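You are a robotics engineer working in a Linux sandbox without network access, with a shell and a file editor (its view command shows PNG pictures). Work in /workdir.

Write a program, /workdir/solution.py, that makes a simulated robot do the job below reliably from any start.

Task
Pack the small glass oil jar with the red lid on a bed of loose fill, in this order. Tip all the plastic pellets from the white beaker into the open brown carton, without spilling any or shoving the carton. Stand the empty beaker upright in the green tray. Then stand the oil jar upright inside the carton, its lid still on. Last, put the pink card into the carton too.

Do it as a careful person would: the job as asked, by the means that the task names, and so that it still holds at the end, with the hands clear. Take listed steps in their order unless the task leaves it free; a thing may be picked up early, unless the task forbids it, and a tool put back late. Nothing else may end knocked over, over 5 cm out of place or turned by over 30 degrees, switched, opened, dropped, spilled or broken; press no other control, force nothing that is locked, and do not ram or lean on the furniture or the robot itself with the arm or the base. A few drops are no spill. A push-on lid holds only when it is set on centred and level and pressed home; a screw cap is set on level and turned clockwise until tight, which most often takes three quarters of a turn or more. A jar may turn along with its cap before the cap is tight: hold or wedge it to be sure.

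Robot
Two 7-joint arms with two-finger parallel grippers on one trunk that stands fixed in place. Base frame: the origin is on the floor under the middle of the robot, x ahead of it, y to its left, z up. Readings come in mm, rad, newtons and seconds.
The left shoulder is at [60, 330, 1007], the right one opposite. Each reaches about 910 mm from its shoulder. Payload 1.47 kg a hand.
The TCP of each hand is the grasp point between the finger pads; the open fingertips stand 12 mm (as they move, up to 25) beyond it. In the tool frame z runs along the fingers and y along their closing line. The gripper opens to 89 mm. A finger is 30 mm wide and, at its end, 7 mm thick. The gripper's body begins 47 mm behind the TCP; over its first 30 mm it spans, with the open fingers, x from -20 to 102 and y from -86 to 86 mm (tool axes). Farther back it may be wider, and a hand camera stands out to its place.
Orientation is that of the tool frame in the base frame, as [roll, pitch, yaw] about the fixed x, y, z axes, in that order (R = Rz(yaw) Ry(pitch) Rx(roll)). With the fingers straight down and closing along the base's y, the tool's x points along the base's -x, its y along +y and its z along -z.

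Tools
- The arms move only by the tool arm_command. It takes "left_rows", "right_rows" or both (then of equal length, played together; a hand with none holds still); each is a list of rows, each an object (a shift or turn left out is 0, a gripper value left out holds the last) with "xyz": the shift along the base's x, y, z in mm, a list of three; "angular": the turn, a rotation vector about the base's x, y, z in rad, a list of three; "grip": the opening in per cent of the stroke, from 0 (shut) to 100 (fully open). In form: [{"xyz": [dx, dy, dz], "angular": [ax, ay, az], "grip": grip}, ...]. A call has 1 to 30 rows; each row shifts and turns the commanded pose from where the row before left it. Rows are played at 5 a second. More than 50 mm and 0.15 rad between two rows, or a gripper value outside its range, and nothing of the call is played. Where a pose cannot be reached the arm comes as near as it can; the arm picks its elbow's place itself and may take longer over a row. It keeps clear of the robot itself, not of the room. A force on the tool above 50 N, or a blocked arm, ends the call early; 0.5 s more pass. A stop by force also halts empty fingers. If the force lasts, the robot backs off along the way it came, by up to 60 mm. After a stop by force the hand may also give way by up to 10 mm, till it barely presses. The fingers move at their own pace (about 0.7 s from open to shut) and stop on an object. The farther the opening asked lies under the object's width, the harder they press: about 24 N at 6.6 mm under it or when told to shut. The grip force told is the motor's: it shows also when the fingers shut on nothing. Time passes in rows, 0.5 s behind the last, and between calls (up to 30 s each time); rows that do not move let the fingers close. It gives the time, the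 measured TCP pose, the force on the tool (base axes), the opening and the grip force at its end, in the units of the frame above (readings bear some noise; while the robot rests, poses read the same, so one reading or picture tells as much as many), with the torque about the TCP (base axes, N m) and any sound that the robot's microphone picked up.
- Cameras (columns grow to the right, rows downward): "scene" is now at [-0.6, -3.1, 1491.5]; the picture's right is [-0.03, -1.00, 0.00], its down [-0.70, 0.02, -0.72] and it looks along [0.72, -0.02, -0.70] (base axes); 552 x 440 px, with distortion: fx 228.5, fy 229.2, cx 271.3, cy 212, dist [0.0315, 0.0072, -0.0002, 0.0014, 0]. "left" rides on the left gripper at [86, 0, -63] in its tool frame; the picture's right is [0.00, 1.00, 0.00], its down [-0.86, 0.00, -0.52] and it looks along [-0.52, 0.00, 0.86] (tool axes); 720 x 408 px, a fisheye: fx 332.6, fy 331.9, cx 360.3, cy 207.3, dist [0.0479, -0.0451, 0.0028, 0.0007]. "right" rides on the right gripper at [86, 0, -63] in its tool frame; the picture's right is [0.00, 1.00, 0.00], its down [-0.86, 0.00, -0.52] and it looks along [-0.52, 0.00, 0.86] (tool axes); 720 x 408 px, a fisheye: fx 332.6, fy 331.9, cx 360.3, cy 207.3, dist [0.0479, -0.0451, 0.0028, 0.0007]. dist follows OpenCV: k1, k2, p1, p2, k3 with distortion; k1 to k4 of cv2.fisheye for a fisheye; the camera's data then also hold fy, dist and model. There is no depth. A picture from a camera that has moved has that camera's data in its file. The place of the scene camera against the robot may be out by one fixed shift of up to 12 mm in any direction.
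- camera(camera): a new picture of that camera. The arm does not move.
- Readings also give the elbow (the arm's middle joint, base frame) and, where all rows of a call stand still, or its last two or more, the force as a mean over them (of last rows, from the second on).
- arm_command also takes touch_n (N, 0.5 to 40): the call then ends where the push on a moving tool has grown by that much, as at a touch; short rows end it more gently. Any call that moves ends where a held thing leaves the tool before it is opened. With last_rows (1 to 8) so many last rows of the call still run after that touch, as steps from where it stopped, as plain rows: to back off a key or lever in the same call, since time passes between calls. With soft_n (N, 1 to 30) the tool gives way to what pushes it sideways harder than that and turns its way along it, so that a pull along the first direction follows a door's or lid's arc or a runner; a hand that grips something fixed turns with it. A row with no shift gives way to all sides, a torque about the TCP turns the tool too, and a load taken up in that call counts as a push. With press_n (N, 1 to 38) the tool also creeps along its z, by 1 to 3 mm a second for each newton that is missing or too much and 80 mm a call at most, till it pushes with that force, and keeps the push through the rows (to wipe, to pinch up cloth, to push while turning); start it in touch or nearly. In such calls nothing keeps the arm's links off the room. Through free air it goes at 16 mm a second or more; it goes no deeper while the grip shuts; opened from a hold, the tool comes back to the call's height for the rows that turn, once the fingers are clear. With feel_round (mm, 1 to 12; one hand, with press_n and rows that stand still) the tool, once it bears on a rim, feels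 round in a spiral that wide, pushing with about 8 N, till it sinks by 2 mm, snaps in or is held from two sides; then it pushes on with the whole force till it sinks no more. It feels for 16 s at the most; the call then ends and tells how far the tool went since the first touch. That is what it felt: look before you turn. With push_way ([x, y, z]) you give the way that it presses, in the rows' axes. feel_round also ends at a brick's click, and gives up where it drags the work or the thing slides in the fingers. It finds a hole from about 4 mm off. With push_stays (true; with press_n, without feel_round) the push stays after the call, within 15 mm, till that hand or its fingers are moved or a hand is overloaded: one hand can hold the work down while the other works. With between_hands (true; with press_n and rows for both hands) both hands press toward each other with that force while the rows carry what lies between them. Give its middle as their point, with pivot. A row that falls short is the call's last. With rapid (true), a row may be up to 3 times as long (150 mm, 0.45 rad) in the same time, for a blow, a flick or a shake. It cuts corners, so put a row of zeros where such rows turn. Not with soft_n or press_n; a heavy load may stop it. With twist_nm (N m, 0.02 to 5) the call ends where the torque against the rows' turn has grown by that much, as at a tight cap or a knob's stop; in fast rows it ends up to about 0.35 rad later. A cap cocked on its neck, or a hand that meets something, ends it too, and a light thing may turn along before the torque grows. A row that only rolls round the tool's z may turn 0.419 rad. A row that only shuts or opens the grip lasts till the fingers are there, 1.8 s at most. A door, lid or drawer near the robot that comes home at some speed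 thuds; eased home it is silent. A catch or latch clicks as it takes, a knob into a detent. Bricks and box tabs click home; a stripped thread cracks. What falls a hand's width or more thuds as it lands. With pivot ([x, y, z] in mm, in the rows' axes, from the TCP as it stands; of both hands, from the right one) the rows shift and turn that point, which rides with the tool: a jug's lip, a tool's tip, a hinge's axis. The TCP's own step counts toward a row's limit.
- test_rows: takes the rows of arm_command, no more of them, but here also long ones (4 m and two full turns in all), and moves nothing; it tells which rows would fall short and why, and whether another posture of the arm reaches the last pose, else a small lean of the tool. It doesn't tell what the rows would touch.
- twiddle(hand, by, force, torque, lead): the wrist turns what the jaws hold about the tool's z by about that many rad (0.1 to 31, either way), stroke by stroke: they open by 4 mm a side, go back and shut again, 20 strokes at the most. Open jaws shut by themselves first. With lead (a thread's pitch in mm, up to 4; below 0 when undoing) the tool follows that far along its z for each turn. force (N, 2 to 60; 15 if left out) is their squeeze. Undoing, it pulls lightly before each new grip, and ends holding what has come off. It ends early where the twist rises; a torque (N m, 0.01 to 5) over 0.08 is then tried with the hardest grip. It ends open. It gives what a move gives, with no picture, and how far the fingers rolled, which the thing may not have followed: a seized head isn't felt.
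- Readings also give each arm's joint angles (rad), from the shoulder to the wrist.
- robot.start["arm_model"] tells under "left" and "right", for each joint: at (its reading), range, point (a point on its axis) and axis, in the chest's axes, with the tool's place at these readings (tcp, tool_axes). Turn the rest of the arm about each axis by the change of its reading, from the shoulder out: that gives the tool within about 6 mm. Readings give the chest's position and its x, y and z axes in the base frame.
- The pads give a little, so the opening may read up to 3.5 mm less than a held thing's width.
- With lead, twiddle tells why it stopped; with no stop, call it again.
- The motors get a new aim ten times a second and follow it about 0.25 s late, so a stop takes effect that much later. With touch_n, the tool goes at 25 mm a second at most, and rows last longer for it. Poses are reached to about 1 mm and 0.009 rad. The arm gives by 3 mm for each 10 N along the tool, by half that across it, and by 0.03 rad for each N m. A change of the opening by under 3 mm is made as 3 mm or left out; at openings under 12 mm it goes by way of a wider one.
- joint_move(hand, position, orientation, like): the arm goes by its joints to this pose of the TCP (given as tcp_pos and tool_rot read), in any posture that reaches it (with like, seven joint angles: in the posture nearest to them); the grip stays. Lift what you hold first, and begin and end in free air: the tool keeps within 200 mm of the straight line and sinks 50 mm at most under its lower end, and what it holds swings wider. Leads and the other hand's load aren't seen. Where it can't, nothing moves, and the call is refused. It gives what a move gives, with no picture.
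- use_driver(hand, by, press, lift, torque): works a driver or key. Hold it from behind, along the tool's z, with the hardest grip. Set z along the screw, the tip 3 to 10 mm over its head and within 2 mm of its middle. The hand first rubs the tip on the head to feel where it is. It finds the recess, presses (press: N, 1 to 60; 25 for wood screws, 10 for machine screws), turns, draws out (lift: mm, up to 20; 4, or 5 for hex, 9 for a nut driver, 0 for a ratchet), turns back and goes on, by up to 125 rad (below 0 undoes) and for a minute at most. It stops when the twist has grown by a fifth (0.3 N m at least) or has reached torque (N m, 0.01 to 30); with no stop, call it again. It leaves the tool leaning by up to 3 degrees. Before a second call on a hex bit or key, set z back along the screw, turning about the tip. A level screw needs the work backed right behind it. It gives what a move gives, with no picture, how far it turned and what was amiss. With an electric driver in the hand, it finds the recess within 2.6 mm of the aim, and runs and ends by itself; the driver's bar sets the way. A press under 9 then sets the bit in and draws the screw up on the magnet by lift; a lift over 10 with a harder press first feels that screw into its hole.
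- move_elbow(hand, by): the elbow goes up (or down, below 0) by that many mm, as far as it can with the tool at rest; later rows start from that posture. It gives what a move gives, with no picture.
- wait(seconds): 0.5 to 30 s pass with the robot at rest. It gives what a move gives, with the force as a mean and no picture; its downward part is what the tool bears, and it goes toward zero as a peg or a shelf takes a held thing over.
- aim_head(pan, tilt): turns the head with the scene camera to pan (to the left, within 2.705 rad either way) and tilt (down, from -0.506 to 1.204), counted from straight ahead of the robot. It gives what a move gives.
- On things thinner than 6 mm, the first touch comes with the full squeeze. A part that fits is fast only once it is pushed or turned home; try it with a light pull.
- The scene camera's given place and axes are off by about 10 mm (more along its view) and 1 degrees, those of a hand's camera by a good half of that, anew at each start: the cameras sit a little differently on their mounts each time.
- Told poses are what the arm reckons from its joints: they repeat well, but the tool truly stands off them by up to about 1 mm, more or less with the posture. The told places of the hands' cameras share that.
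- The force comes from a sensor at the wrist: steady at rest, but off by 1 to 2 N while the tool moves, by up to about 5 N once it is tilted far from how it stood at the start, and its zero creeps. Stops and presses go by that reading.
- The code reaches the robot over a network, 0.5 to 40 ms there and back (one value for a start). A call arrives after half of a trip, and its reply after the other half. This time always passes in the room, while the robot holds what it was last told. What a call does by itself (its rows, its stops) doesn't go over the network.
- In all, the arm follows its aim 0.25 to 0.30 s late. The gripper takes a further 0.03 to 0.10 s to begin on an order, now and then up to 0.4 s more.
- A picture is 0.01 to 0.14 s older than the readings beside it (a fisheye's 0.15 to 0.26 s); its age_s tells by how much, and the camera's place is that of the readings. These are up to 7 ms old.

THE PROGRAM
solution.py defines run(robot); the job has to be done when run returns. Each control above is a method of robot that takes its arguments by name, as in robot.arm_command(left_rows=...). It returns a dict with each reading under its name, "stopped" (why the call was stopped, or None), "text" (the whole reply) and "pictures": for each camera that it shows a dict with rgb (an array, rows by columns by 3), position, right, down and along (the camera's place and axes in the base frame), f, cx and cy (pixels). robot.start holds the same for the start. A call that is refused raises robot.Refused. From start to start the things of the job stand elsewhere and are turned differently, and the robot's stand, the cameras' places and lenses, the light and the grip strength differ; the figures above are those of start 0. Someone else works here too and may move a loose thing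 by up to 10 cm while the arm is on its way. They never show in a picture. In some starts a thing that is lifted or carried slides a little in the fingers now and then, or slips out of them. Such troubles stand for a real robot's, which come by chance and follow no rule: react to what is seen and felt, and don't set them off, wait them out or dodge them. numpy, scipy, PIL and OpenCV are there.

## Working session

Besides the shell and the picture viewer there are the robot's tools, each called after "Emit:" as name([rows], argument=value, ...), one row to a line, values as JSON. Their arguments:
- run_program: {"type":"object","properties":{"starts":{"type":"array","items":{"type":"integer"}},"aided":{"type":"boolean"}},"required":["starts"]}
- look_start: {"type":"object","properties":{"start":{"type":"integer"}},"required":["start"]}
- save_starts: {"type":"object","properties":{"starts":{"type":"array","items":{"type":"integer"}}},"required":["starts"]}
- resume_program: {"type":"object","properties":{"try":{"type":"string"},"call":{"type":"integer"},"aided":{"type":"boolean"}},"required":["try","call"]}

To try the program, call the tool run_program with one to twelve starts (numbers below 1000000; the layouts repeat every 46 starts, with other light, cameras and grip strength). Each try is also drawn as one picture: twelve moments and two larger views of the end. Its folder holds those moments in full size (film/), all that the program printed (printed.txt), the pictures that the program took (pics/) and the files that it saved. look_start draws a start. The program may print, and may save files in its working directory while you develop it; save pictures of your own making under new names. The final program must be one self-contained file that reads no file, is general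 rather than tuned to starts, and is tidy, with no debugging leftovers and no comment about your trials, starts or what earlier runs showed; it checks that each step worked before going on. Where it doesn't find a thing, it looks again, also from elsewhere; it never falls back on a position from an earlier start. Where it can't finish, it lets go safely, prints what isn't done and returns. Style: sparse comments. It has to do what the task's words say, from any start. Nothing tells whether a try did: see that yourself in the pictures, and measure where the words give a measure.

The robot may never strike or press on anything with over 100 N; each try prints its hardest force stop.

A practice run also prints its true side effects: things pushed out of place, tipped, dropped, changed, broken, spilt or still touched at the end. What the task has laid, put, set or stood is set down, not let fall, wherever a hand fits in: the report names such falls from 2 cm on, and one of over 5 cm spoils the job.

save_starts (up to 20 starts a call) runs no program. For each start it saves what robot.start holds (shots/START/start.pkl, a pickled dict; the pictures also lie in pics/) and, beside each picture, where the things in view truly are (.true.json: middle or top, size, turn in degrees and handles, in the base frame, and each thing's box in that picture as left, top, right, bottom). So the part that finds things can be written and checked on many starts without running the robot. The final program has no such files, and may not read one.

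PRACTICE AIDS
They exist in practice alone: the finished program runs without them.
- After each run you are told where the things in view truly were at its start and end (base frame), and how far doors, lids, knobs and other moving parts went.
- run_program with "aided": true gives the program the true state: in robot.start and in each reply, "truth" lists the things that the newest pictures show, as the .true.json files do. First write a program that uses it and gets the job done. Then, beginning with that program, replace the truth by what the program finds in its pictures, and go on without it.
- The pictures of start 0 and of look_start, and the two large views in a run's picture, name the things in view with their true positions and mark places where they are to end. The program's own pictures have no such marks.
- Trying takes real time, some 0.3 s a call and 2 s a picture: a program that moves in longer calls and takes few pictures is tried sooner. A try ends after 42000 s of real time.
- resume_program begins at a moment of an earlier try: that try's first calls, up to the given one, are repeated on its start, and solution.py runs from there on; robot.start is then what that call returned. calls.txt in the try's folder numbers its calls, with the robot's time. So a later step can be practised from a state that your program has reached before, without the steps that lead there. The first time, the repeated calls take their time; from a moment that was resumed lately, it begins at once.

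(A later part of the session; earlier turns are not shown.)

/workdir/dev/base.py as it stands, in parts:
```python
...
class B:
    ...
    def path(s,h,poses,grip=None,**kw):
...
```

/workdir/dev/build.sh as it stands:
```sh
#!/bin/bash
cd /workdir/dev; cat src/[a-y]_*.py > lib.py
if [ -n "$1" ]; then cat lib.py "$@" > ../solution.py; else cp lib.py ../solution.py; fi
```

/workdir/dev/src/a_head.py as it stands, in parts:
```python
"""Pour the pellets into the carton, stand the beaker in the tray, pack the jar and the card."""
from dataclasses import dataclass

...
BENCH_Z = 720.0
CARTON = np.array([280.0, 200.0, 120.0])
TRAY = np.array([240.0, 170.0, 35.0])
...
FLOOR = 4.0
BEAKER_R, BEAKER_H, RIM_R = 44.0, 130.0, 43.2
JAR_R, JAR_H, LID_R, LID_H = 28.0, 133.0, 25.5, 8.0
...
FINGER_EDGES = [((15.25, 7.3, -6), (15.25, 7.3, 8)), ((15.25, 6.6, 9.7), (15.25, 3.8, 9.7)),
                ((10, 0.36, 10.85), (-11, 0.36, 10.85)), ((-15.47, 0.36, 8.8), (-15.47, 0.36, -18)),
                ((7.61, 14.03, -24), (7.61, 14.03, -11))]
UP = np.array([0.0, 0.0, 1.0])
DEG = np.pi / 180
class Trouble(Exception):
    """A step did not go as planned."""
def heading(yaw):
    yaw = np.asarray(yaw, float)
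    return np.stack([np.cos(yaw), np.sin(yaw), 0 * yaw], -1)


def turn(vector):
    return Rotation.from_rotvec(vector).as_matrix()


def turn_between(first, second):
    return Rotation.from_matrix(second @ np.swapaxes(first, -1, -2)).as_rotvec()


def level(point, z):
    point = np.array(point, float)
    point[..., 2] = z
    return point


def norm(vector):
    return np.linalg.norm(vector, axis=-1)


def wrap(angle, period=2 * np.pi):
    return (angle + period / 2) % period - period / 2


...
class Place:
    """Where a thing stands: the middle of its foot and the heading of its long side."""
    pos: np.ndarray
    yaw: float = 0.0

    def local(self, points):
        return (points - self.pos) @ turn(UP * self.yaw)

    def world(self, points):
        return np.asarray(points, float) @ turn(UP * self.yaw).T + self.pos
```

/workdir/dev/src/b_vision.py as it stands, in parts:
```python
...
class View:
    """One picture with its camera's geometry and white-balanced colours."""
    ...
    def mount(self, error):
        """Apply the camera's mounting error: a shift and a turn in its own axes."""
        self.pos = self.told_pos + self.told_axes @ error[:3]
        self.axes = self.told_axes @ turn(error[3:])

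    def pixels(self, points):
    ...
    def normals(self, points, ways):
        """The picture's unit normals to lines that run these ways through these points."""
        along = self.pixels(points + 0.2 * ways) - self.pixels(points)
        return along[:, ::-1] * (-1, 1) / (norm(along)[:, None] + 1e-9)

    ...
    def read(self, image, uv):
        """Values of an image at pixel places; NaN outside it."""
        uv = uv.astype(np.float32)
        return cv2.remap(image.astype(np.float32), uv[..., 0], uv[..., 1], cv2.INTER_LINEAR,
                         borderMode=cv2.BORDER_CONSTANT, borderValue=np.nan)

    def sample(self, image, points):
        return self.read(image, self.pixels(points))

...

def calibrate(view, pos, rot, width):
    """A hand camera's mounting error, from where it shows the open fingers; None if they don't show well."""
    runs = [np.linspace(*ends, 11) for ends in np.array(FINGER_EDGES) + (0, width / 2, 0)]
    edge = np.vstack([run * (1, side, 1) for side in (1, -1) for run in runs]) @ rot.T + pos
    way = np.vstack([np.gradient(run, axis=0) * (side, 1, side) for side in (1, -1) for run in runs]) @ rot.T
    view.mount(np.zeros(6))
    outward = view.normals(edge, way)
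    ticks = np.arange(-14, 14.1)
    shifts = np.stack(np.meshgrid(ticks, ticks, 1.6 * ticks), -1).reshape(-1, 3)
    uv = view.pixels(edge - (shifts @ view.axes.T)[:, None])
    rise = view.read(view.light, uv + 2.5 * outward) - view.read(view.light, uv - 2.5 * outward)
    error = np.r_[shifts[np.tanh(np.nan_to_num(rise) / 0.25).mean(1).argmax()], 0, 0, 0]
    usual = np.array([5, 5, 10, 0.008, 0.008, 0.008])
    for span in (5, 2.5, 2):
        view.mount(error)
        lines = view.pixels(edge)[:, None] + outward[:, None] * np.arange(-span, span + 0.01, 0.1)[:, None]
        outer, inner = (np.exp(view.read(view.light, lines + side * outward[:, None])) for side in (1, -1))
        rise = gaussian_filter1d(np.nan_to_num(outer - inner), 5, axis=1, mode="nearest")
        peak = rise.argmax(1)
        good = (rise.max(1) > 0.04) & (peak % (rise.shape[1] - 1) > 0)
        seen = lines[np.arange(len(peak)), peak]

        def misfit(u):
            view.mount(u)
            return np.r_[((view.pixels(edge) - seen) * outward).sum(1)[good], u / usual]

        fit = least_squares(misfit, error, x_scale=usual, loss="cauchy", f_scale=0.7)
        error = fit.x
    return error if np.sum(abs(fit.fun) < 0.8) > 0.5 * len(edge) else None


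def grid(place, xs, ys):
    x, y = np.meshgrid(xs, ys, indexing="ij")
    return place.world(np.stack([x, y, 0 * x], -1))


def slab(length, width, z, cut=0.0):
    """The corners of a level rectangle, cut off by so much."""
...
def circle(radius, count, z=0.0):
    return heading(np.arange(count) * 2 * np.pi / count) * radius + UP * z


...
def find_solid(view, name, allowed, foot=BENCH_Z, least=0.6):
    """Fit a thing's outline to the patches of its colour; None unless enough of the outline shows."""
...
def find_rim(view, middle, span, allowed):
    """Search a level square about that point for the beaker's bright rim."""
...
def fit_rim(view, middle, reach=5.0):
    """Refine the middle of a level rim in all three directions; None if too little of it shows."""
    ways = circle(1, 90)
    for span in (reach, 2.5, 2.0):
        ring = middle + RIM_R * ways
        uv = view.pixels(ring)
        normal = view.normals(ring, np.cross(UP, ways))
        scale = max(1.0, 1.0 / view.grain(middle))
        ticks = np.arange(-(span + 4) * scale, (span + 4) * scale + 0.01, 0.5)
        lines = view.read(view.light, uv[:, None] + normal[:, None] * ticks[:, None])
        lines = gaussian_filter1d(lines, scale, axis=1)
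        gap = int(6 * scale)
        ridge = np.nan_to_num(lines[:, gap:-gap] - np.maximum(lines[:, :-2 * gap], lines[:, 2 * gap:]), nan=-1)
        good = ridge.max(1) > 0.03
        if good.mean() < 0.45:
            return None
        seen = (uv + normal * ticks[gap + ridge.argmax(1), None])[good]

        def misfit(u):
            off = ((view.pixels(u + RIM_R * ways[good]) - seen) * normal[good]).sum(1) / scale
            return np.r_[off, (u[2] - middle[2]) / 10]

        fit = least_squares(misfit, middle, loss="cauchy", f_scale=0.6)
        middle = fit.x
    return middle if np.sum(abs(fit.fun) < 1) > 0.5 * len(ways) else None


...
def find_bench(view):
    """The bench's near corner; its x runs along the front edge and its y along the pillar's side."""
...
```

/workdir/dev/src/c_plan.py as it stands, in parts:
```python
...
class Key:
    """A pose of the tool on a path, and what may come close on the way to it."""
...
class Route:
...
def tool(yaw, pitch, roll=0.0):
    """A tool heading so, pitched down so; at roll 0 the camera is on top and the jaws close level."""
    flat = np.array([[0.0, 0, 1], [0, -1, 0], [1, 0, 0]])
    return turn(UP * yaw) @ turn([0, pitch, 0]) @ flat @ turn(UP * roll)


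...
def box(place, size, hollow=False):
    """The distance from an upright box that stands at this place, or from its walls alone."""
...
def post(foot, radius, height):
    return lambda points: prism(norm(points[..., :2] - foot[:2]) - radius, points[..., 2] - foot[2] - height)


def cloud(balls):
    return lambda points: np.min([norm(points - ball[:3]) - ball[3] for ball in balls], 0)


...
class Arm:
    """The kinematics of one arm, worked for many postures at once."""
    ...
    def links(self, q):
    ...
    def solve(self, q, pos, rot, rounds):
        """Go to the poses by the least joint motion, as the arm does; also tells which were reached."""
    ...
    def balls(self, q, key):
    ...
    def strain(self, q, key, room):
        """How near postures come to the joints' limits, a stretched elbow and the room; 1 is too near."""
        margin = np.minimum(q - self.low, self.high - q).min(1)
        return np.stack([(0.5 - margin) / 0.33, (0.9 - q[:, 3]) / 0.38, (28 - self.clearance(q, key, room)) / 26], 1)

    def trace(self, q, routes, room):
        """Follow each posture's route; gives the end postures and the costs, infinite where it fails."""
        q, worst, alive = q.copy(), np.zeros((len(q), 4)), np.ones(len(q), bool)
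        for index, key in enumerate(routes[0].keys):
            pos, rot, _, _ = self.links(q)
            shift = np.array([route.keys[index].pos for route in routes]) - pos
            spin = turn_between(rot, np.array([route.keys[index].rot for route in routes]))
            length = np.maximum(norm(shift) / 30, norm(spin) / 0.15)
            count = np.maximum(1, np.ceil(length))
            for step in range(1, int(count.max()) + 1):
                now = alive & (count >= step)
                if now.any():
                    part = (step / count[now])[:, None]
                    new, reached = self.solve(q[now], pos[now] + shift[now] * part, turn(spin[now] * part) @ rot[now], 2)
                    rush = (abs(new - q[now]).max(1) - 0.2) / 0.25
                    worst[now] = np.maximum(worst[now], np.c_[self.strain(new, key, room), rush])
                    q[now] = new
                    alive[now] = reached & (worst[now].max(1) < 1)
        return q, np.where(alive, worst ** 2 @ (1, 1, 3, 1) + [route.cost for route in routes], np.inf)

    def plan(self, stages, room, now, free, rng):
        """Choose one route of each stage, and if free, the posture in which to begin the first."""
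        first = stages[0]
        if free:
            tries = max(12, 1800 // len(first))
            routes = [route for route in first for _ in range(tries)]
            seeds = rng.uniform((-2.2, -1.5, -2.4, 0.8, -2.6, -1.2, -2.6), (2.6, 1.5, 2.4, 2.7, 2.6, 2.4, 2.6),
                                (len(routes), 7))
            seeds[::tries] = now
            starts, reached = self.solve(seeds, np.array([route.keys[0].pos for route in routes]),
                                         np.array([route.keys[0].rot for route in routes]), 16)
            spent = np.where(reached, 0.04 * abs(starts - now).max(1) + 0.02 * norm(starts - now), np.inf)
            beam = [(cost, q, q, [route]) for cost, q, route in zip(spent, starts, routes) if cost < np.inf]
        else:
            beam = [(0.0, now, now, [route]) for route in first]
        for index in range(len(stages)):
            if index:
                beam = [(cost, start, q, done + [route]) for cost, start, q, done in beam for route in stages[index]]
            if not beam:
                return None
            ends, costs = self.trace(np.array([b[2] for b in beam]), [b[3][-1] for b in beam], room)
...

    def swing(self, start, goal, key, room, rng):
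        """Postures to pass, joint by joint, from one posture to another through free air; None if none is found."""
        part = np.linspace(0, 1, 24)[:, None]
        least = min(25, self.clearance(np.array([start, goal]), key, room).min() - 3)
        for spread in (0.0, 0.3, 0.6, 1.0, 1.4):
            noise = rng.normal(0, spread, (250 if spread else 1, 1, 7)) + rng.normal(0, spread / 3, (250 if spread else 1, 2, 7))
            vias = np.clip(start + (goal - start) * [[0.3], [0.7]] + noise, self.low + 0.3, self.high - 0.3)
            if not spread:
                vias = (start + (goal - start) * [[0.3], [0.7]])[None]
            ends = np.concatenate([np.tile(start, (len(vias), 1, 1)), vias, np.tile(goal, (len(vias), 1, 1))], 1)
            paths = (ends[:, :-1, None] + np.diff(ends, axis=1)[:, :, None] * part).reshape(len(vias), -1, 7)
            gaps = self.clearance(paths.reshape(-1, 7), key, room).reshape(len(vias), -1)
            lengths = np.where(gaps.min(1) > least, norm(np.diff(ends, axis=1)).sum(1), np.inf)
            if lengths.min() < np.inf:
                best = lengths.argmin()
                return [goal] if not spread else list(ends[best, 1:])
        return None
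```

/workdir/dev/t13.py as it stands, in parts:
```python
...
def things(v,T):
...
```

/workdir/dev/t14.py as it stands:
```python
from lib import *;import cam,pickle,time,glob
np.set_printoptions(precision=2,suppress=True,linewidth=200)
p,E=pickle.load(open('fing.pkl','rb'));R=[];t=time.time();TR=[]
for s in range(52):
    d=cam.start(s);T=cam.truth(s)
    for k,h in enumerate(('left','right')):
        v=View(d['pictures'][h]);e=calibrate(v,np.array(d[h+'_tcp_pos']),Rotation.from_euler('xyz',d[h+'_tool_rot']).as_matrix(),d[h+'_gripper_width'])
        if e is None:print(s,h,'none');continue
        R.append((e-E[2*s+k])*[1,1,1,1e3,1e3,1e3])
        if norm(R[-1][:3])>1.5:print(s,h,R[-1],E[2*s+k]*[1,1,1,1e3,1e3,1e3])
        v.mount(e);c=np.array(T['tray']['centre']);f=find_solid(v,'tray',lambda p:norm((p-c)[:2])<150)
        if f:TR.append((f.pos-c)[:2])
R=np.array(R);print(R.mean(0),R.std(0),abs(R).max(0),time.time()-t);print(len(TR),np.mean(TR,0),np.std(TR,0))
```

View /workdir/dev/o.png

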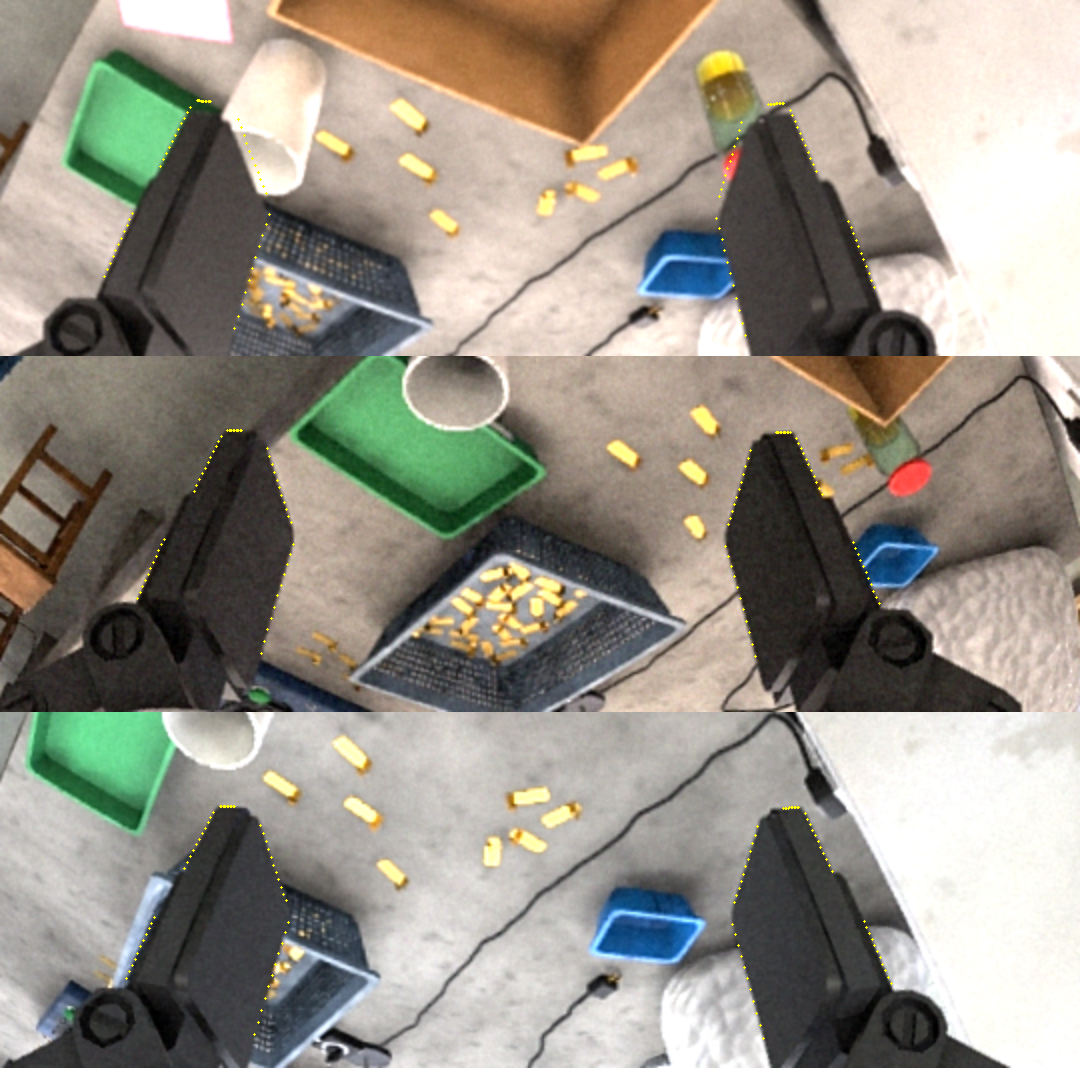

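```bash
cd /workdir/dev; python - <<'E'
s=open('src/b_vision.py').read()
s=s.replace("for span in (5, 2.5, 2):\n        view.mount(error)","for span in (8, 5, 3, 2):\n        view.mount(error)")
s=s.replace('x_scale=usual, loss="cauchy", f_scale=0.7)\n        error = fit.x','x_scale=usual, loss="cauchy", f_scale=span / 3)\n        error = fit.x')
s=s.replace("    ticks = np.arange(-14, 14.1)\n    shifts = np.stack(np.meshgrid(ticks, ticks, 1.6 * ticks), -1)","    ticks = np.arange(-15, 15.1, 1.25)\n    shifts = np.stack(np.meshgrid(ticks, ticks, 2 * ticks), -1)")
s=s.replace("np.tanh(np.nan_to_num(rise) / 0.25)","np.tanh(np.nan_to_num(rise) / 0.6)")
open('src/b_vision.py','w').write(s)
E
./build.sh; python t14.py; cat kin.py | head -5; cat ../runs/006_start0/solution.py | tail -70
```

```text
21 left [-0.26  1.46 -2.19  2.67 -0.19 -3.97] [ 6.73 -3.53 -4.83 -5.66  2.11  3.07]
23 right [-3.75 -1.19 -8.58  1.8   3.15  2.  ] [  5.9    1.59 -13.43  -5.67   1.48  -3.05]
25 left [ -3.45   2.73  -2.38  18.09  13.37 -25.67] [-1.17 -3.52 -8.73  1.91  6.04 -8.97]
28 left [ 1.7   0.6  -0.61  2.8  -9.33 10.15] [ -0.74  -0.7    4.18 -10.37   9.     0.02]
33 left [ 0.78  1.95 -0.75 18.46 -5.3   1.55] [ 0.53 -0.58 -9.56  5.01  3.22 -1.46]
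[-0.1   0.21 -0.21  1.95  0.62  0.17] [0.64 0.45 0.89 3.63 3.17 3.01] [ 3.75  2.73  8.58 18.46 13.37 25.67] 20.435038805007935
94 [-0.49 -0.69] [3.56 2.89]
import numpy as np
from scipy.spatial.transform import Rotation as Rot
def skew(a): return np.array([[0,-a[2],a[1]],[a[2],0,-a[0]],[-a[1],a[0],0.]])
class Arm:
    def __init__(s,start,hand):
            for r in rows:r['grip']=grip
        for i in range(0,n,30):
            r=s.note(s.r.arm_command(**{h+'_rows':rows[i:i+30]},**kw))
            if r['stopped']: print('STOP',r['stopped']);break
        q,Q=s.pose(h)
        print(h,'err',np.round(q-p,1),round(float(np.linalg.norm(Rot.from_matrix(Q@R.T).as_rotvec())),3),'F',r[h+'_force'],'w',r[h+'_gripper_width'],r[h+'_grasp_force'],'q',r[h+'_joint angles'])
        return r
    def cam(s,c): return s.note(s.r.camera(camera=c))
    def path(s,h,poses,grip=None,**kw):
        p0,R0=s.pose(h);rows=[]
        for p,R in poses:
            w=Rot.from_matrix(R@R0.T).as_rotvec(); d=p-p0
            n=max(1,int(np.ceil(max(np.linalg.norm(d)/45,np.linalg.norm(w)/0.14))))
            rows+=[dict(xyz=(d/n).tolist(),angular=(w/n).tolist()) for _ in range(n)]
            p0,R0=p,R
        for i in range(0,len(rows),30):
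            r=s.note(s.r.arm_command(**{h+'_rows':rows[i:i+30]},**kw))
            if r['stopped']: print('STOP',r['stopped']);break
        q,Q=s.pose(h)
        print(h,'path err',np.round(q-p,1),round(float(np.linalg.norm(Rot.from_matrix(Q@R.T).as_rotvec())),3),'F',r[h+'_force'],r[h+'_ft_torque'],'w',r[h+'_gripper_width'],'q',r[h+'_joint angles'],extra(r))
        return r
    def grip(s,h,g):
        r=s.note(s.r.arm_command(**{h+'_rows':[dict(grip=g),{},{}]}))
        print(h,'grip',g,'w',r[h+'_gripper_width'],r[h+'_grasp_force'],'F',r[h+'_force'],extra(r));return r
def extra(r):
    import re
    return [l for l in r['text'].split('\n') if not re.match(r'(t:|left_|right_|chest|head)',l)]
def side(yaw,pitch):
    y,p=np.radians([yaw,pitch])
    return frame([np.cos(y)*np.cos(p),np.sin(y)*np.cos(p),-np.sin(p)],[np.cos(y)*np.sin(p),np.sin(y)*np.sin(p),np.cos(p)])
def rot(axis,deg): return Rot.from_rotvec(np.array(axis,float)/np.linalg.norm(axis)*np.radians(deg)).as_matrix()
A=np.array
def show(b,n):
    t=b.T[n];print(n,t['centre'],t['yaw'],t['tilt'],t['foot_top_z'])
def run(robot):
    b=B(robot)
    b.cam('scene');b.cam('left')
    j=A(b.T['oil jar']['centre']); k=A(b.T['packing carton']['centre']); c=A(b.T['lot card']['centre'])
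    R=frame([0.15,0,-1],[-1,0,0])
    b.go('left',[j[0]-20,j[1],930],R)
    b.cam('left')
    b.go('left',[j[0],j[1],812],R,step=15)
    b.grip('left',0)
    b.go('left',[j[0],j[1],970],R,step=20)
    b.cam('left');show(b,'oil jar')
    heap=A([540,160])
    b.go('left',[heap[0],heap[1],970],R)
    b.go('left',[heap[0],heap[1],845],R)
    r=b.go('left',[heap[0],heap[1],810],R,step=1.5,touch_n=6);print(b.pose('left')[0])
    b.cam('left');show(b,'oil jar')
    b.grip('left',100)
    b.cam('left');show(b,'oil jar')
    b.go('left',b.pose('left')[0]+A([-15,0,120]),step=15)
    b.cam('left');show(b,'oil jar')
    b.go('left',[330,330,1150])
    # card
    n=A([-1,-1,0])/2**.5
    R=frame([0,0,-1],n)
    b.go('right',[560,-300,980],R,grip=40)
    b.go('right',[c[0],c[1],860],R)
    b.cam('right');show(b,'lot card')
    g=c-n*15
    b.go('right',[g[0],g[1],755],R)
    r=b.go('right',[g[0],g[1],730],R,step=1.5,touch_n=4);print(b.pose('right')[0])
    r=robot.wait(seconds=0.5);print(r['right_force'])
    b.cam('right')
    b.go('right',b.pose('right')[0]+n*30,R,step=4,press_n=5);print(b.pose('right')[0])
    b.cam('right');show(b,'lot card')
    b.go('right',b.pose('right')[0]+A([0,0,100]),R,step=10)
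    b.cam('right');show(b,'lot card')
```

```bash
cd /workdir/dev; python - <<'E'
s=open('src/b_vision.py').read()
a=s.index('def calibrate(');b=s.index('def grid(place')
new='''def calibrate(view, pos, rot, width):
    """A hand camera's mounting error, from where it shows the open fingers; None if they don't show well."""
    runs = [np.linspace(*ends, 11) for ends in np.array(FINGER_EDGES) + (0, width / 2, 0)]
    edge = np.vstack([run * (1, side, 1) for side in (1, -1) for run in runs]) @ rot.T + pos
    way = np.vstack([np.gradient(run, axis=0) * (side, 1, side) for side in (1, -1) for run in runs]) @ rot.T
    view.mount(np.zeros(6))
    outward = view.normals(edge, way)
    ticks = np.arange(-15, 15.1, 1.25)
    shifts = np.stack(np.meshgrid(ticks, ticks, 2 * ticks), -1).reshape(-1, 3)
    uv = view.pixels(edge - (shifts @ view.axes.T)[:, None])
    rise = view.read(view.light, uv + 2.5 * outward) - view.read(view.light, uv - 2.5 * outward)
    usual = np.array([5, 5, 10, 0.008, 0.008, 0.008])
    best, most = None, 0.55
    for shift in shifts[np.argsort(-np.tanh(np.nan_to_num(rise) / 0.3).mean(1))[:6]]:
        error = np.r_[shift, 0, 0, 0]
        for span in (5, 3, 2):
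            view.mount(error)
            lines = view.pixels(edge)[:, None] + outward[:, None] * np.arange(-span, span + 0.01, 0.1)[:, None]
            outer, inner = (np.exp(view.read(view.light, lines + side * outward[:, None])) for side in (1, -1))
            rise = gaussian_filter1d(np.nan_to_num(outer - inner), 5, axis=1, mode="nearest")
            peak = rise.argmax(1)
            good = (rise.max(1) > 0.04) & (peak % (rise.shape[1] - 1) > 0)
            seen = lines[np.arange(len(peak)), peak]

            def misfit(u):
                view.mount(u)
                return np.r_[((view.pixels(edge) - seen) * outward).sum(1)[good], u / usual]

            fit = least_squares(misfit, error, x_scale=usual, loss="cauchy", f_scale=0.7, max_nfev=15)
            error = fit.x
        agreeing = np.exp(-fit.fun[:-6] ** 2).sum() / len(edge)
        if agreeing > most:
            best, most = error, agreeing
    return best


'''
s=s[:a]+new+s[b:]
open('src/b_vision.py','w').write(s)
E
./build.sh; python t14.py
```

```text
23 right [-3.74 -1.19 -8.57  1.84  3.09  2.05] [  5.9    1.59 -13.43  -5.67   1.48  -3.05]
33 left [ 0.79  1.95 -0.74 18.41 -5.35  1.5 ] [ 0.53 -0.58 -9.56  5.01  3.22 -1.46]
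[-0.1   0.18 -0.17  1.83  0.72  0.29] [0.55 0.35 0.84 3.3  2.99 1.32] [ 3.74  1.95  8.57 18.41  9.09  4.26] 27.331012725830078
94 [-0.48 -0.43] [3.44 2.85]
```

```bash
cd /workdir/dev; python - <<'E'
s=open('src/b_vision.py').read()
s=s.replace('''def calibrate(view, pos, rot, width):
    """A hand camera's mounting error, from where it shows the open fingers; None if they don't show well."""''','''def calibrate(view, light, pos, rot, width):
    """A hand camera's mounting error, from where it shows the open fingers; None if they don't show well."""''')
s=s.replace("view.read(view.light, uv + 2.5 * outward) - view.read(view.light, uv - 2.5 * outward)","view.read(light, uv + 2.5 * outward) - view.read(light, uv - 2.5 * outward)")
s=s.replace("np.exp(view.read(view.light, lines + side","np.exp(view.read(light, lines + side")
s=s.replace("    ways = circle(1, 90)\n","    ways, height = circle(1, 90), middle[2]\n").replace("(u[2] - middle[2]) / 10]","(u[2] - height) / 0.7]")
s=s.replace('''        fit = least_squares(misfit, middle, loss="cauchy", f_scale=0.6)''','''        fit = least_squares(misfit, middle, loss="cauchy", f_scale=0.6, max_nfev=25)''')
open('src/b_vision.py','w').write(s)

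s=open('src/a_head.py').read()
s=s.replace("from dataclasses import dataclass","from dataclasses import dataclass, replace")
s=s.replace('''    yaw: float = 0.0

''','''    yaw: float = 0.0
    doubt: float = 0.0

''')
open('src/a_head.py','w').write(s)

s=open('src/c_plan.py').read()
a=s.index('    def trace(self');b=s.index('    def swing(self')
s=s[:a]+'''    def trace(self, q, routes, room):
        """Follow each posture's route; gives the end postures and the costs, infinite where it fails."""
        q, worst, alive = q.copy(), np.zeros((len(q), 4)), np.ones(len(q), bool)
        costs = np.array([route.cost for route in routes], float)
        for index, key in enumerate(routes[0].keys):
            pos, rot, _, _ = self.links(q)
            shift = np.array([route.keys[index].pos for route in routes]) - pos
            spin = turn_between(rot, np.array([route.keys[index].rot for route in routes]))
            count = np.ceil(np.maximum(norm(shift) / 30, norm(spin) / 0.15) + 1e-6)
            for step in range(1, int(count.max()) + 1):
                now = alive & (count >= step)
                if now.any():
                    part = (step / count[now])[:, None]
                    new, reached = self.solve(q[now], pos[now] + shift[now] * part, turn(spin[now] * part) @ rot[now], 2)
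                    rush = (abs(new - q[now]).max(1) - 0.2) / 0.25
                    worst[now] = np.maximum(worst[now], np.c_[self.strain(new, key, room), rush])
                    costs[now] += 0.03 * norm(new - q[now])
                    q[now] = new
                    alive[now] = reached & (worst[now].max(1) < 1)
        return q, np.where(alive, worst ** 2 @ (1, 1, 3, 1) + costs, np.inf)

    def plan(self, stages, room, now, free, rng):
        """Choose one route of each stage, and if free, maybe a new posture to begin in; None if there is no way."""
        beam = [(0.0, None, now, [route]) for route in stages[0]]
        if free and beam:
            routes = stages[0] * int(np.clip(1500 // len(beam), 8, 100))
            seeds = rng.uniform((-2.2, -1.5, -2.4, 0.8, -2.6, -1.2, -2.6), (2.6, 1.5, 2.4, 2.7, 2.6, 2.4, 2.6),
                                (len(routes), 7))
            seeds[:len(beam)] = now
            starts, reached = self.solve(seeds, np.array([route.keys[0].pos for route in routes]),
                                         np.array([route.keys[0].rot for route in routes]), 16)
            beam += [(0.15 + 0.06 * norm(q - now), q, q, [route]) for q, route, ok in zip(starts, routes, reached) if ok]
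        for index, stage in enumerate(stages):
            if index:
                beam = [(cost, start, q, done + [route]) for cost, start, q, done in beam for route in stage]
            if not beam:
                return None
            ends, costs = self.trace(np.array([b[2] for b in beam]), [b[3][-1] for b in beam], room)
            ranked = sorted(((b[0] + cost, b[1], q, b[3]) for b, q, cost in zip(beam, ends, costs) if cost < np.inf),
                            key=lambda b: b[0])
            beam = []
            for entry in ranked:
                if len(beam) < 36 and all(norm(entry[2] - kept[2]) > 0.4 for kept in beam):
                    beam.append(entry)
        return beam[0] if beam else None

'''+s[b:]
open('src/c_plan.py','w').write(s)
E
cat > src/d_body.py <<'E'
# ---------------------------------------------------------------- moving and looking

OTHER = {"left": "right", "right": "left"}
SIDE = {"left": 1, "right": -1}
CAMERA = np.array([86.0, 0.0, -63.0])
LOOKOUTS = [(320, 380, 1210), (430, 220, 1230), (470, 400, 1130), (300, 150, 1290)]


class Body:
    """The robot's arms and cameras, and what is known of the room."""

    def __init__(self, robot):
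        self.robot = robot
        self.state = dict(robot.start)
        self.rng = np.random.default_rng(1)
        self.arms = {hand: Arm(robot.start, hand) for hand in OTHER}
        self.aims = {hand: self.pose(hand) for hand in OTHER}
        self.white = {hand: View(robot.start["pictures"][hand]).white for hand in OTHER}
        self.mounts = {hand: np.zeros(6) for hand in OTHER}
        self.finger_shots = {hand: [] for hand in OTHER}
        self.held = dict.fromkeys(OTHER)
        self.exits = {hand: [] for hand in OTHER}
        self.bench = None
        self.things = {}

    def call(self, control, **arguments):
        try:
            reply = getattr(self.robot, control)(**arguments)
        except self.robot.Refused as refusal:
            raise Trouble(f"{control} was refused: {refusal}")
        self.state.update(reply)
        return reply

    def pose(self, hand):
        rot = Rotation.from_euler("xyz", self.state[hand + "_tool_rot"]).as_matrix()
        return np.array(self.state[hand + "_tcp_pos"]), rot

    def posture(self, hand):
        return np.array(self.state[hand + "_joint angles"])

    def width(self, hand):
        return self.state[hand + "_gripper_width"]

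    def room(self, hand):
        """Everything that this arm must keep off, by name."""
        bench = self.bench
        room = {
            "bench": box(Place(level(bench.world([1500, 600, 0]), 0), bench.yaw), (3000, 1200, BENCH_Z)),
            "pillar": box(Place(level(bench.world([-315, 850, 0]), 0), bench.yaw), (600, 600, 3000)),
            "plug": box(Place(bench.world([5, 625, 0]), bench.yaw), (55, 45, 165)),
            "plate": box(Place(np.zeros(3)), (330, 960, 742)),
            "mast": post(np.array([-40.0, 0, 0]), 70, 1600),
            "shoulder": post(level(self.arms[hand].points[0], 0), 62, 1010),
        }
        other = OTHER[hand]
        centres, radii = self.arms[other].balls(self.posture(other)[None], Key(*self.pose(other)))
        room["other arm"] = cloud(np.c_[centres[0], radii + 25][radii >= 23])
        for name, place in self.things.items():
            if name == "carton" or name == "tray":
                room[name] = box(place, CARTON if name == "carton" else TRAY, hollow=True)
            elif name != "card" and name not in self.held.values():
                room[name] = post(place.pos, *((BEAKER_R, BEAKER_H) if name == "beaker" else (JAR_R, JAR_H)))
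        return room

    def begin(self, hand, stages, free=True):
        """Plan the stages, go to where the first begins and give the keys of its route."""
        best = self.arms[hand].plan(stages, self.room(hand), self.posture(hand), free, self.rng)
        if not best:
            raise Trouble(f"the {hand} arm finds no clear way")
        _, posture, _, routes = best
        keys = routes[0].keys
        if posture is None:
            self.move(hand, keys[:1])
        else:
            self.transfer(hand, posture, keys[0])
        return keys

    def transfer(self, hand, goal, key):
        """Swing the arm into another posture through free air."""
        arm = self.arms[hand]
        key = Key(key.pos, key.rot, max(key.width, self.width(hand)), key.load)
        stops = arm.swing(self.posture(hand), goal, key, self.room(hand), self.rng)
        if stops is None:
            raise Trouble(f"the {hand} arm finds no way through free air")
        for stop in stops:
            start = self.posture(hand)
            for count in range(1, 8):
                postures = np.linspace(start, stop, 8 * count + 1)
                pos, rot, _, _ = arm.links(postures)
                chords = np.stack([np.interp(np.arange(len(pos)), np.arange(0, len(pos), 8), c[::8]) for c in pos.T], 1)
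                if norm(pos - chords).max() < 60 and (chords - pos)[:, 2].max() < 30:
                    break
            for index in range(8, len(pos), 8):
                reply = self.call("joint_move", hand=hand, position=pos[index].tolist(), like=postures[index].tolist(),
                                  orientation=Rotation.from_matrix(rot[index]).as_euler("xyz").tolist())
                self.aims[hand] = pos[index], rot[index]
                if reply["stopped"] or abs(self.posture(hand) - postures[index]).max() > 0.5:
                    self.aims[hand] = self.pose(hand)
                    raise Trouble(f"the {hand} arm did not reach its posture: {reply['stopped']}")

    def move(self, hand, keys, step=32.0, swivel=0.12, **options):
        """Go straight from key to key. Gives whether a touch that was asked for ended the move."""
        pos, rot = self.aims[hand]
        steps = []
        for key in keys:
            change = np.r_[key.pos - pos, turn_between(rot, key.rot)]
            count = int(np.ceil(max(norm(change[:3]) / step, norm(change[3:]) / swivel, 1)))
            steps += [change / count] * count
            pos, rot = key.pos, key.rot
        if step > 12:
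            steps = [steps[0] / 3, steps[0] * 2 / 3] + steps[1:]
            steps = steps[:-1] + [steps[-1] * 2 / 3, steps[-1] / 3]
        rows = [{"xyz": change[:3].tolist(), "angular": change[3:].tolist()} for change in steps]
        for first in range(0, len(rows), 30):
            stopped = self.call("arm_command", **{hand + "_rows": rows[first:first + 30]}, **options)["stopped"]
            if stopped:
                self.aims[hand] = self.pose(hand)
                if "touch_n" in options and "as much as was asked" in stopped:
                    return True
                raise Trouble(stopped)
        now_pos, now_rot = self.pose(hand)
        astray = norm(now_pos - pos) > 6 or norm(turn_between(now_rot, rot)) > 0.06
        self.aims[hand] = (now_pos, now_rot) if astray or "press_n" in options else (pos, rot)
        if astray and "press_n" not in options:
            raise Trouble(f"the {hand} hand fell short")
        return False

    def shift(self, hand, by, **options):
        pos, rot = self.aims[hand]
        return self.move(hand, [Key(pos + by, rot)], **options)

    def grip(self, hand, width):
        """Drive the jaws toward this opening and give the opening that results."""
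        self.call("arm_command", **{hand + "_rows": [{"grip": min(100.0, width / 0.888)}, {}]})
        return self.width(hand)

    def leave(self, hand):
        """Take the way out that was noted on the way in."""
        while self.exits[hand]:
            self.move(hand, [self.exits[hand].pop()], step=20)

    def develop(self, hand, picture):
        view = View(picture, self.white[hand])
        shots = self.finger_shots[hand]
        if self.width(hand) > 88 and len(shots) < 5 and not self.exits[hand]:
            shots.append(view.light)
            error = calibrate(view, np.mean(shots, 0), *self.pose(hand), self.width(hand))
            self.mounts[hand] = self.mounts[hand] if error is None else error
        view.mount(self.mounts[hand])
        return view

    def look(self, hand):
        self.call("wait", seconds=0.5)
        return self.develop(hand, self.call("camera", camera=hand)["pictures"][hand])

    def find(self, view, name):
        """Where the picture shows a thing, on the bench and not far from where it last was; else None."""
        last = self.things.get(name)
        middle, span = (last.pos, 160) if last else (self.bench.world([450, 300, 0]), 600)

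        def allowed(points):
            x, y, _ = np.moveaxis(self.bench.local(points), -1, 0)
            return (x > -20) & (x < 1100) & (y > -40) & (y < 750) & (norm((points - middle)[..., :2]) < span)

        if name != "beaker":
            return find_solid(view, name, allowed, middle[2])
        rim, score = find_rim(view, middle + UP * BEAKER_H, min(span, 450), allowed)
        rim = fit_rim(view, rim) if score > 0.015 else None
        return None if rim is None else Place(level(rim, middle[2]))

    def notice(self, view, names=("carton", "tray", "beaker", "jar", "card")):
        """Update the places of the things that a picture shows, and give their names."""
        seen = []
        for name in names:
            place = None if name in self.held.values() else self.find(view, name)
            if place:
                place.doubt = 1.5 + 0.012 * norm(place.pos - view.pos) ** 2 / max(view.pos[2] - place.pos[2], 50)
                last = self.things.get(name, place)
                change = norm(place.pos - last.pos) + 100 * abs(wrap(place.yaw - last.yaw, np.pi))
                if place.doubt < 1.3 * last.doubt or change > 2 * place.doubt:
                    self.things[name] = place
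                seen.append(name)
        return seen

    def see(self, name, hand):
        """A thing's place, confirmed by a new picture from this hand."""
        if name not in self.notice(self.look(hand)):
            raise Trouble(f"the {name} is not where it was")
        return self.things[name]

    def stand_by(self, hand, target, lookout=0):
        """Hold a hand high on its own side, with its camera facing the target."""
        routes = []
        for back in (0, 60, 120):
            eye = np.array(LOOKOUTS[lookout]) * (1, SIDE[hand], 1) + np.array([-0.5, 0.5 * SIDE[hand], 0.7]) * back
            sight = target - eye
            pitch = np.arctan2(-sight[2], norm(sight[:2])) + 42 * DEG
            rot = tool(np.arctan2(sight[1], sight[0]), pitch, np.pi)
            routes.append(Route([Key(eye - rot @ CAMERA, rot)], back / 200))
        self.begin(hand, [routes])

    def search(self, name, hands):
        """A thing's present place, seen by these hands from where they are or else from other lookouts."""
        if any(name in self.notice(self.look(hand)) for hand in hands):
            return self.things[name]
        last = self.things.get(name)
        for lookout in (1, 2, 3, 0):
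            for hand in hands:
                target = last.pos if last else self.bench.world([400 - 200 * SIDE[hand], 250 + 150 * SIDE[hand], 0])
                try:
                    self.stand_by(hand, target, lookout)
                except Trouble:
                    continue
                view = self.look(hand)
                self.things.pop(name, None)
                found = name in self.notice(view)
                if last:
                    self.things.setdefault(name, last)
                self.stand_by(hand, target)
                if found:
                    return self.things[name]
        raise Trouble(f"the {name} is nowhere to be seen")


E
cat > src/e_job.py <<'E'
# ---------------------------------------------------------------- the job

POURER, PACKER = "right", "left"

# The beaker is held from the side, this high above its foot and with the tool dipping so.
BEAKER_HOLD, BEAKER_DIP = 72.0, 12 * DEG
BEAKER_BALLS = np.vstack([np.c_[circle(33, 8, 119), np.full(8, 12)], np.c_[circle(28, 8, 11), np.full(8, 12)],
                          [(0, 0, 44, 41), (0, 0, 86, 43)]])
# Tilt and height of the lip while pouring, and how far ahead of the lip the pellets settle.
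POUR_ARC, POUR_THROW = [(0, 1010), (35, 968), (70, 917), (90, 892), (132, 870)], 55.0
JAR_HOLD = 99.0
JAR_BALLS = np.array([(0, 0, z, 30) for z in (26, 55, 84)], float)


def carried(balls, hold, rot):
    """Balls about a thing's foot, as seen from a tool that holds it so high."""
    return np.c_[(balls[:, :3] - UP * hold) @ rot, balls[:, 3]]


BEAKER_LOAD = carried(BEAKER_BALLS + (2, 0, 0, 0), BEAKER_HOLD, tool(0, BEAKER_DIP))


class Job(Body):
    def __init__(self, robot):
        super().__init__(robot)
        self.poured = False
        self.bed = None
        self.jar_dip = None

    def headings(self, hand, point, reach, step):
        """Headings to both sides of the one that leads from this hand's shoulder to the point."""
        way = point - self.arms[hand].points[0]
        return np.arctan2(way[1], way[0]) + np.arange(-reach, reach + 1, step) * DEG

    def survey(self):
        self.bench = find_bench(View(self.robot.start["pictures"]["scene"]))
        if not self.bench:
            raise Trouble("the bench is not to be seen")
        for hand in OTHER:
            self.notice(self.develop(hand, self.robot.start["pictures"][hand]))
        for hand, target in ((PACKER, (250, 300, 0)), (POURER, (400, 200, 0))):
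            self.stand_by(hand, self.bench.world(target))
        for hand in OTHER:
            self.notice(self.look(hand))
        for name in ("carton", "tray", "beaker", "jar", "card"):
            if name not in self.things:
                self.search(name, list(OTHER))

    def approach(self, hand, name, stages):
        """Bring the open hand around a thing, looking at each stop and following the thing if it was moved."""
        for _ in range(4):
            planned = self.things[name].pos
            keys = self.begin(hand, stages())
            drift = self.see(name, hand).pos - planned
            if norm(drift) < 10:
                break
        for last, key in zip(keys, keys[1:-1]):
            if norm(drift) > 14:
                raise Trouble(f"the {name} was moved")
            self.exits[hand].append(replace(last, pos=last.pos + drift))
            self.move(hand, [self.exits[hand][-1], replace(key, pos=key.pos + drift)], step=16)
            drift = self.see(name, hand).pos - planned
        return keys[-1]

    def take(self, hand, name, stages, squeeze, width):
        """Grasp a thing and lift it."""
        self.grip(hand, 89)
        self.search(name, [hand, OTHER[hand]])
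        lifted = self.approach(hand, name, stages)
        if abs(self.grip(hand, squeeze) - width) > 5:
            raise Trouble(f"the jaws missed the {name}")
        self.held[hand] = name
        pos, rot = self.aims[hand]
        self.move(hand, [Key(pos + UP * 12, rot)], step=4)
        self.exits[hand] = [Key(level(pos, lifted.pos[2]), rot)]
        self.leave(hand)

    def lower(self, hand, z, force):
        """Go down until a touch, which is to come with the TCP near this height."""
        pos, rot = self.aims[hand]
        self.exits[hand] = [Key(pos, rot)]
        self.move(hand, [Key(level(pos, z + 42), rot)], step=16)
        if not self.move(hand, [Key(level(pos, z - 16), rot)], step=1.8, touch_n=force):
            raise Trouble("nothing was felt underneath")
        return self.aims[hand][0][2] - z

    # The beaker

    def beaker_grasps(self):
        foot, routes = self.things["beaker"].pos, []
        for yaw in self.headings(POURER, foot, 90, 10):
            rot, way = tool(yaw, BEAKER_DIP), heading(yaw)
            pos = foot + UP * BEAKER_HOLD - 2 * way
            near = pos - 75 * rot[:, 2]
            routes.append(Route([Key(near - 20 * way + UP * 130, rot), Key(near, rot),
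                                 Key(pos - 34 * rot[:, 2], rot, skip=("beaker",)), Key(pos, rot, skip=("beaker",)),
                                 Key(pos + UP * 160, rot, load=BEAKER_LOAD, skip=("beaker", "bench"))]))
        return routes

    def pours(self):
        carton, routes = self.things["carton"], []
        for end in (-1, 1):
            bed = carton.world([62 * end, 0, 0])
            cost = norm(self.arms[POURER].points[0] - carton.pos) - norm(self.arms[POURER].points[0] - bed)
            for yaw in self.headings(POURER, bed, 75, 15):
                for side in (-1, 1):
                    ahead = heading(yaw)
                    way = side * np.cross(ahead, UP)
                    lip = bed - POUR_THROW * way
                    if np.all(abs(carton.local(lip)[:2]) < CARTON[:2] / 2 - 44):
                        keys = []
                        for tilt, z in POUR_ARC + POUR_ARC[-2::-1]:
                            spin = turn(ahead * side * tilt * DEG)
                            pos = level(lip, z) - spin @ (UP * (BEAKER_H - BEAKER_HOLD) + BEAKER_R * way + 2 * ahead)
                            keys.append(Key(pos, spin @ tool(yaw, BEAKER_DIP), load=BEAKER_LOAD, skip=("beaker",)))
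                        routes.append(Route(keys, 0.3 + cost / 200))
        return routes

    def beaker_stands(self):
        tray, routes = self.things["tray"], []
        for spot in ((0, 0), (-50, 0), (50, 0), (-50, -20), (-50, 20), (50, -20), (50, 20)):
            foot = tray.world([*spot, FLOOR])
            for yaw in self.headings(POURER, foot, 45, 15):
                rot = tool(yaw, BEAKER_DIP)
                pos = foot + UP * BEAKER_HOLD - 2 * heading(yaw)
                near = pos - 75 * rot[:, 2]
                routes.append(Route([Key(pos + UP * 160, rot, load=BEAKER_LOAD, skip=("beaker",)),
                                     Key(pos, rot, skip=("beaker",)), Key(near, rot, skip=("beaker",)),
                                     Key(near + UP * 140, rot, skip=("beaker",))], norm(np.array(spot) / (130, 40))))
        return routes

    def take_beaker(self):
        def stages():
            return [self.beaker_grasps()] + ([] if self.poured else [self.pours()]) + [self.beaker_stands()]

        if not self.held[POURER]:
            self.take(POURER, "beaker", stages, 77, 85)

    def hover(self, hand, name, stages, free):
        """Go over the carton or the tray, and follow it if it was moved meanwhile."""
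        for _ in range(4):
            planned = self.things[name]
            keys = self.begin(hand, stages(), free)
            now = self.search(name, [OTHER[hand]])
            if norm(now.pos - planned.pos) + 100 * abs(wrap(now.yaw - planned.yaw, np.pi)) < max(10, 1.5 * now.doubt):
                return keys
        raise Trouble(f"the {name} does not keep its place")

    def pour(self):
        self.take_beaker()
        self.look(POURER)
        keys = self.hover(POURER, "carton", lambda: [self.pours(), self.beaker_stands()], False)
        turning = len(POUR_ARC)
        self.exits[POURER] = keys[:1]
        self.move(POURER, keys[1:3], step=8, swivel=0.07)
        self.exits[POURER] = keys[:3]
        self.move(POURER, keys[3:turning], step=4, swivel=0.035)
        self.call("wait", seconds=1.0)
        self.look(POURER)
        self.leave(POURER)
        self.look(POURER)
        self.poured = True

    def stand_beaker(self):
        self.take_beaker()
        self.stand_by(PACKER, self.things["tray"].pos)
        self.search("tray", [PACKER])
        keys = self.hover(POURER, "tray", lambda: [self.beaker_stands()], True)
        if self.lower(POURER, keys[1].pos[2], 3) > 22:
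            raise Trouble("the beaker meets something above the tray's floor")
        pos, rot = self.aims[POURER]
        self.grip(POURER, 89)
        self.held[POURER] = None
        self.things["beaker"] = Place(level(pos, BENCH_Z + FLOOR))
        self.exits[POURER] = [keys[3], replace(keys[2], pos=keys[2].pos + pos - keys[1].pos)]
        self.leave(POURER)
        self.things["beaker"].doubt = np.inf
        foot = self.see("beaker", POURER).pos
        if np.any(abs(self.things["tray"].local(foot)[:2]) > TRAY[:2] / 2 - 30):
            raise Trouble("the beaker is not in the tray")

    # The jar

    def jar_rots(self, point, dip):
        reach = 165 if dip == 90 else 60
        return [tool(yaw, dip * DEG, roll) for yaw in self.headings(PACKER, point, reach, 15 if dip < 90 else 30)
                for roll in ((0,) if dip == 90 else (0, np.pi))]

    def jar_grasps(self, dip, roll):
        foot, routes = self.things["jar"].pos, []
        load = carried(JAR_BALLS, JAR_HOLD, tool(0, dip, roll))
        for yaw in self.headings(PACKER, foot, 90, 15):
            rot = tool(yaw, dip, roll)
            pos = foot + UP * JAR_HOLD
            routes.append(Route([Key(pos - 130 * rot[:, 2] + UP * 30, rot), Key(pos - 70 * rot[:, 2], rot),
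                                 Key(pos, rot, skip=("jar",)),
                                 Key(pos + UP * 150, rot, 56, load, ("jar", "bench"))]))
        return routes

    def jar_stands(self, dip, roll):
        foot, routes = self.things["carton"].world(self.bed), []
        load = carried(JAR_BALLS, JAR_HOLD, tool(0, dip, roll))
        for yaw in self.headings(PACKER, foot, 90, 15):
            rot = tool(yaw, dip, roll)
            pos = foot + UP * JAR_HOLD
            routes.append(Route([Key(pos + UP * 140, rot, 56, load, ("jar",)), Key(pos, rot, 76, load, ("jar", "bench")),
                                 Key(pos - 70 * rot[:, 2], rot, 76, skip=("jar",)),
                                 Key(pos - 110 * rot[:, 2] + UP * 30, rot, 76, skip=("jar",))]))
        return routes

    def jar_stages(self):
        """The grasp and the setting down, with the tool as upright as reach and room allow."""
        options = []
        for dip in np.array([90, 70, 50, 30]) * DEG:
            for roll in (0, np.pi):
                stages = [self.jar_grasps(dip, roll), self.jar_stands(dip, roll)]
                best = self.arms[PACKER].plan(stages, self.room(PACKER), self.posture(PACKER), True, self.rng)
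                if best:
                    options.append((best[0] + 0.6 * np.cos(dip), dip, roll))
            if options and min(options)[0] < 1.0:
                break
        if not options:
            raise Trouble("the jar is out of reach")
        self.jar_dip = min(options)[1:]
        return [self.jar_grasps(*self.jar_dip), self.jar_stands(*self.jar_dip)]

    def find_bed(self):
        """The spot of the carton's floor that the pellets cover best."""
        carton = self.things["carton"]
        routes = []
        for yaw in self.headings(PACKER, carton.pos, 60, 30):
            for roll, pitch in ((0, 50), (np.pi, 115)):
                rot = tool(yaw, pitch * DEG, roll)
                routes.append(Route([Key(carton.pos + UP * 370 - 30 * heading(yaw) - rot @ CAMERA, rot)]))
        self.begin(PACKER, [routes])
        view = self.look(PACKER)
        self.notice(view)
        carton = self.things["carton"]
        xs, ys = np.arange(-130, 131, 2.0), np.arange(-90, 91, 2.0)
        points = grid(carton, xs, ys) + UP * (FLOOR + 5)
        blue = np.nan_to_num(view.sample(view.blue, points), nan=-1)
        grey = (blue > -0.17).astype(np.float32)
        cover = cv2.GaussianBlur(grey, (0, 0), 11, borderType=cv2.BORDER_CONSTANT)
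        cover[abs(xs) > 90] = cover[:, abs(ys) > 52] = 0
        i, j = np.unravel_index(cover.argmax(), cover.shape)
        if cover[i, j] < 0.15:
            raise Trouble("no bed of pellets shows in the carton")
        self.bed = np.array([xs[i], ys[j], FLOOR + 8])

    def pack_jar(self):
        if not self.held[PACKER]:
            self.stand_by(POURER, self.things["carton"].pos)
            if self.bed is None:
                self.find_bed()
            self.take(PACKER, "jar", self.jar_stages, 0, 2 * JAR_R)
        keys = self.hover(PACKER, "carton", lambda: [self.jar_stands(*self.jar_dip)], False)
        rise = self.lower(PACKER, keys[1].pos[2], 5)
        pos, rot = self.aims[PACKER]
        self.look(POURER)
        self.grip(PACKER, 76)
        self.held[PACKER] = None
        self.things["jar"] = Place(pos - UP * JAR_HOLD, doubt=np.inf)
        self.exits[PACKER] = [keys[3], replace(keys[2], pos=keys[2].pos + pos - keys[1].pos)]
        self.leave(PACKER)
        lean = norm((self.see("jar", PACKER).pos - pos)[:2]) / JAR_H
        print("jar rise", rise, "lean", lean / DEG)

E
cat > x2.py <<'E'

def run(robot):
    job = Job(robot)
    for step in (job.survey, job.pour, job.stand_beaker, job.pack_jar):
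        print("==", step.__name__, job.state["t"])
        step()
E
cat > dbg.py <<'E'

# ---- debugging hooks (practice only)
import time as _t
np.set_printoptions(precision=1, suppress=True, linewidth=200)
_N = {'carton': 'packing carton', 'tray': 'tray', 'card': 'lot card', 'jar': 'oil jar', 'beaker': 'pellet beaker'}
_notice, _begin, _call, _plan = Body.notice, Body.begin, Body.call, Arm.plan
_count = [0]
def _c(self, control, **a):
    r = _call(self, control, **a); _count[0] += 1
    if r.get("stopped"): print("   stop", _count[0], control, r["stopped"])
    extra = [l for l in r["text"].split("\n") if any(w in l.lower() for w in ("sound", "heard", "thud", "microph"))]
    if extra: print("   text", _count[0], extra)
    if control == "arm_command" and any("grip" in row for k in a if k.endswith("_rows") for row in a[k]):
        h = "left" if "left_rows" in a else "right"
        print("   grip", _count[0], h, r[h + "_gripper_width"], r[h + "_grasp_force"], r[h + "_force"], r[h + "_tcp_pos"])
    return r
def _n(self, view, *a):
    t = _t.process_time(); seen = _notice(self, view, *a)
    T = {x['name']: x for x in self.state.get("truth", []) or []}
    out = []
    for n in seen:
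        p = self.things[n]; tr = T.get(_N[n])
        out.append(f"{n} {(p.pos - tr['centre'])[:2]}" + (f" tilt{tr['tilt']}" if tr['tilt'] else "") if tr else f"{n} {p.pos[:2]}")
    print(f"   look {_count[0]} t={self.state['t']:.0f} from {view.pos.round()}", *out, f"({_t.process_time() - t:.1f}s)")
    return seen
def _p(self, stages, room, now, free, rng):
    t = _t.process_time(); b = _plan(self, stages, room, now, free, rng)
    print("   plan", [len(s) for s in stages], None if not b else (round(float(b[0]), 2), "direct" if b[1] is None else b[1].round(1).tolist()), f"({_t.process_time() - t:.1f}s)")
    return b
Body.notice, Body.call, Arm.plan = _n, _c, _p
E
./build.sh dbg.py x2.py; python -c "import sys;sys.path.insert(0,'..');import solution"
```

```text
(no output)
```

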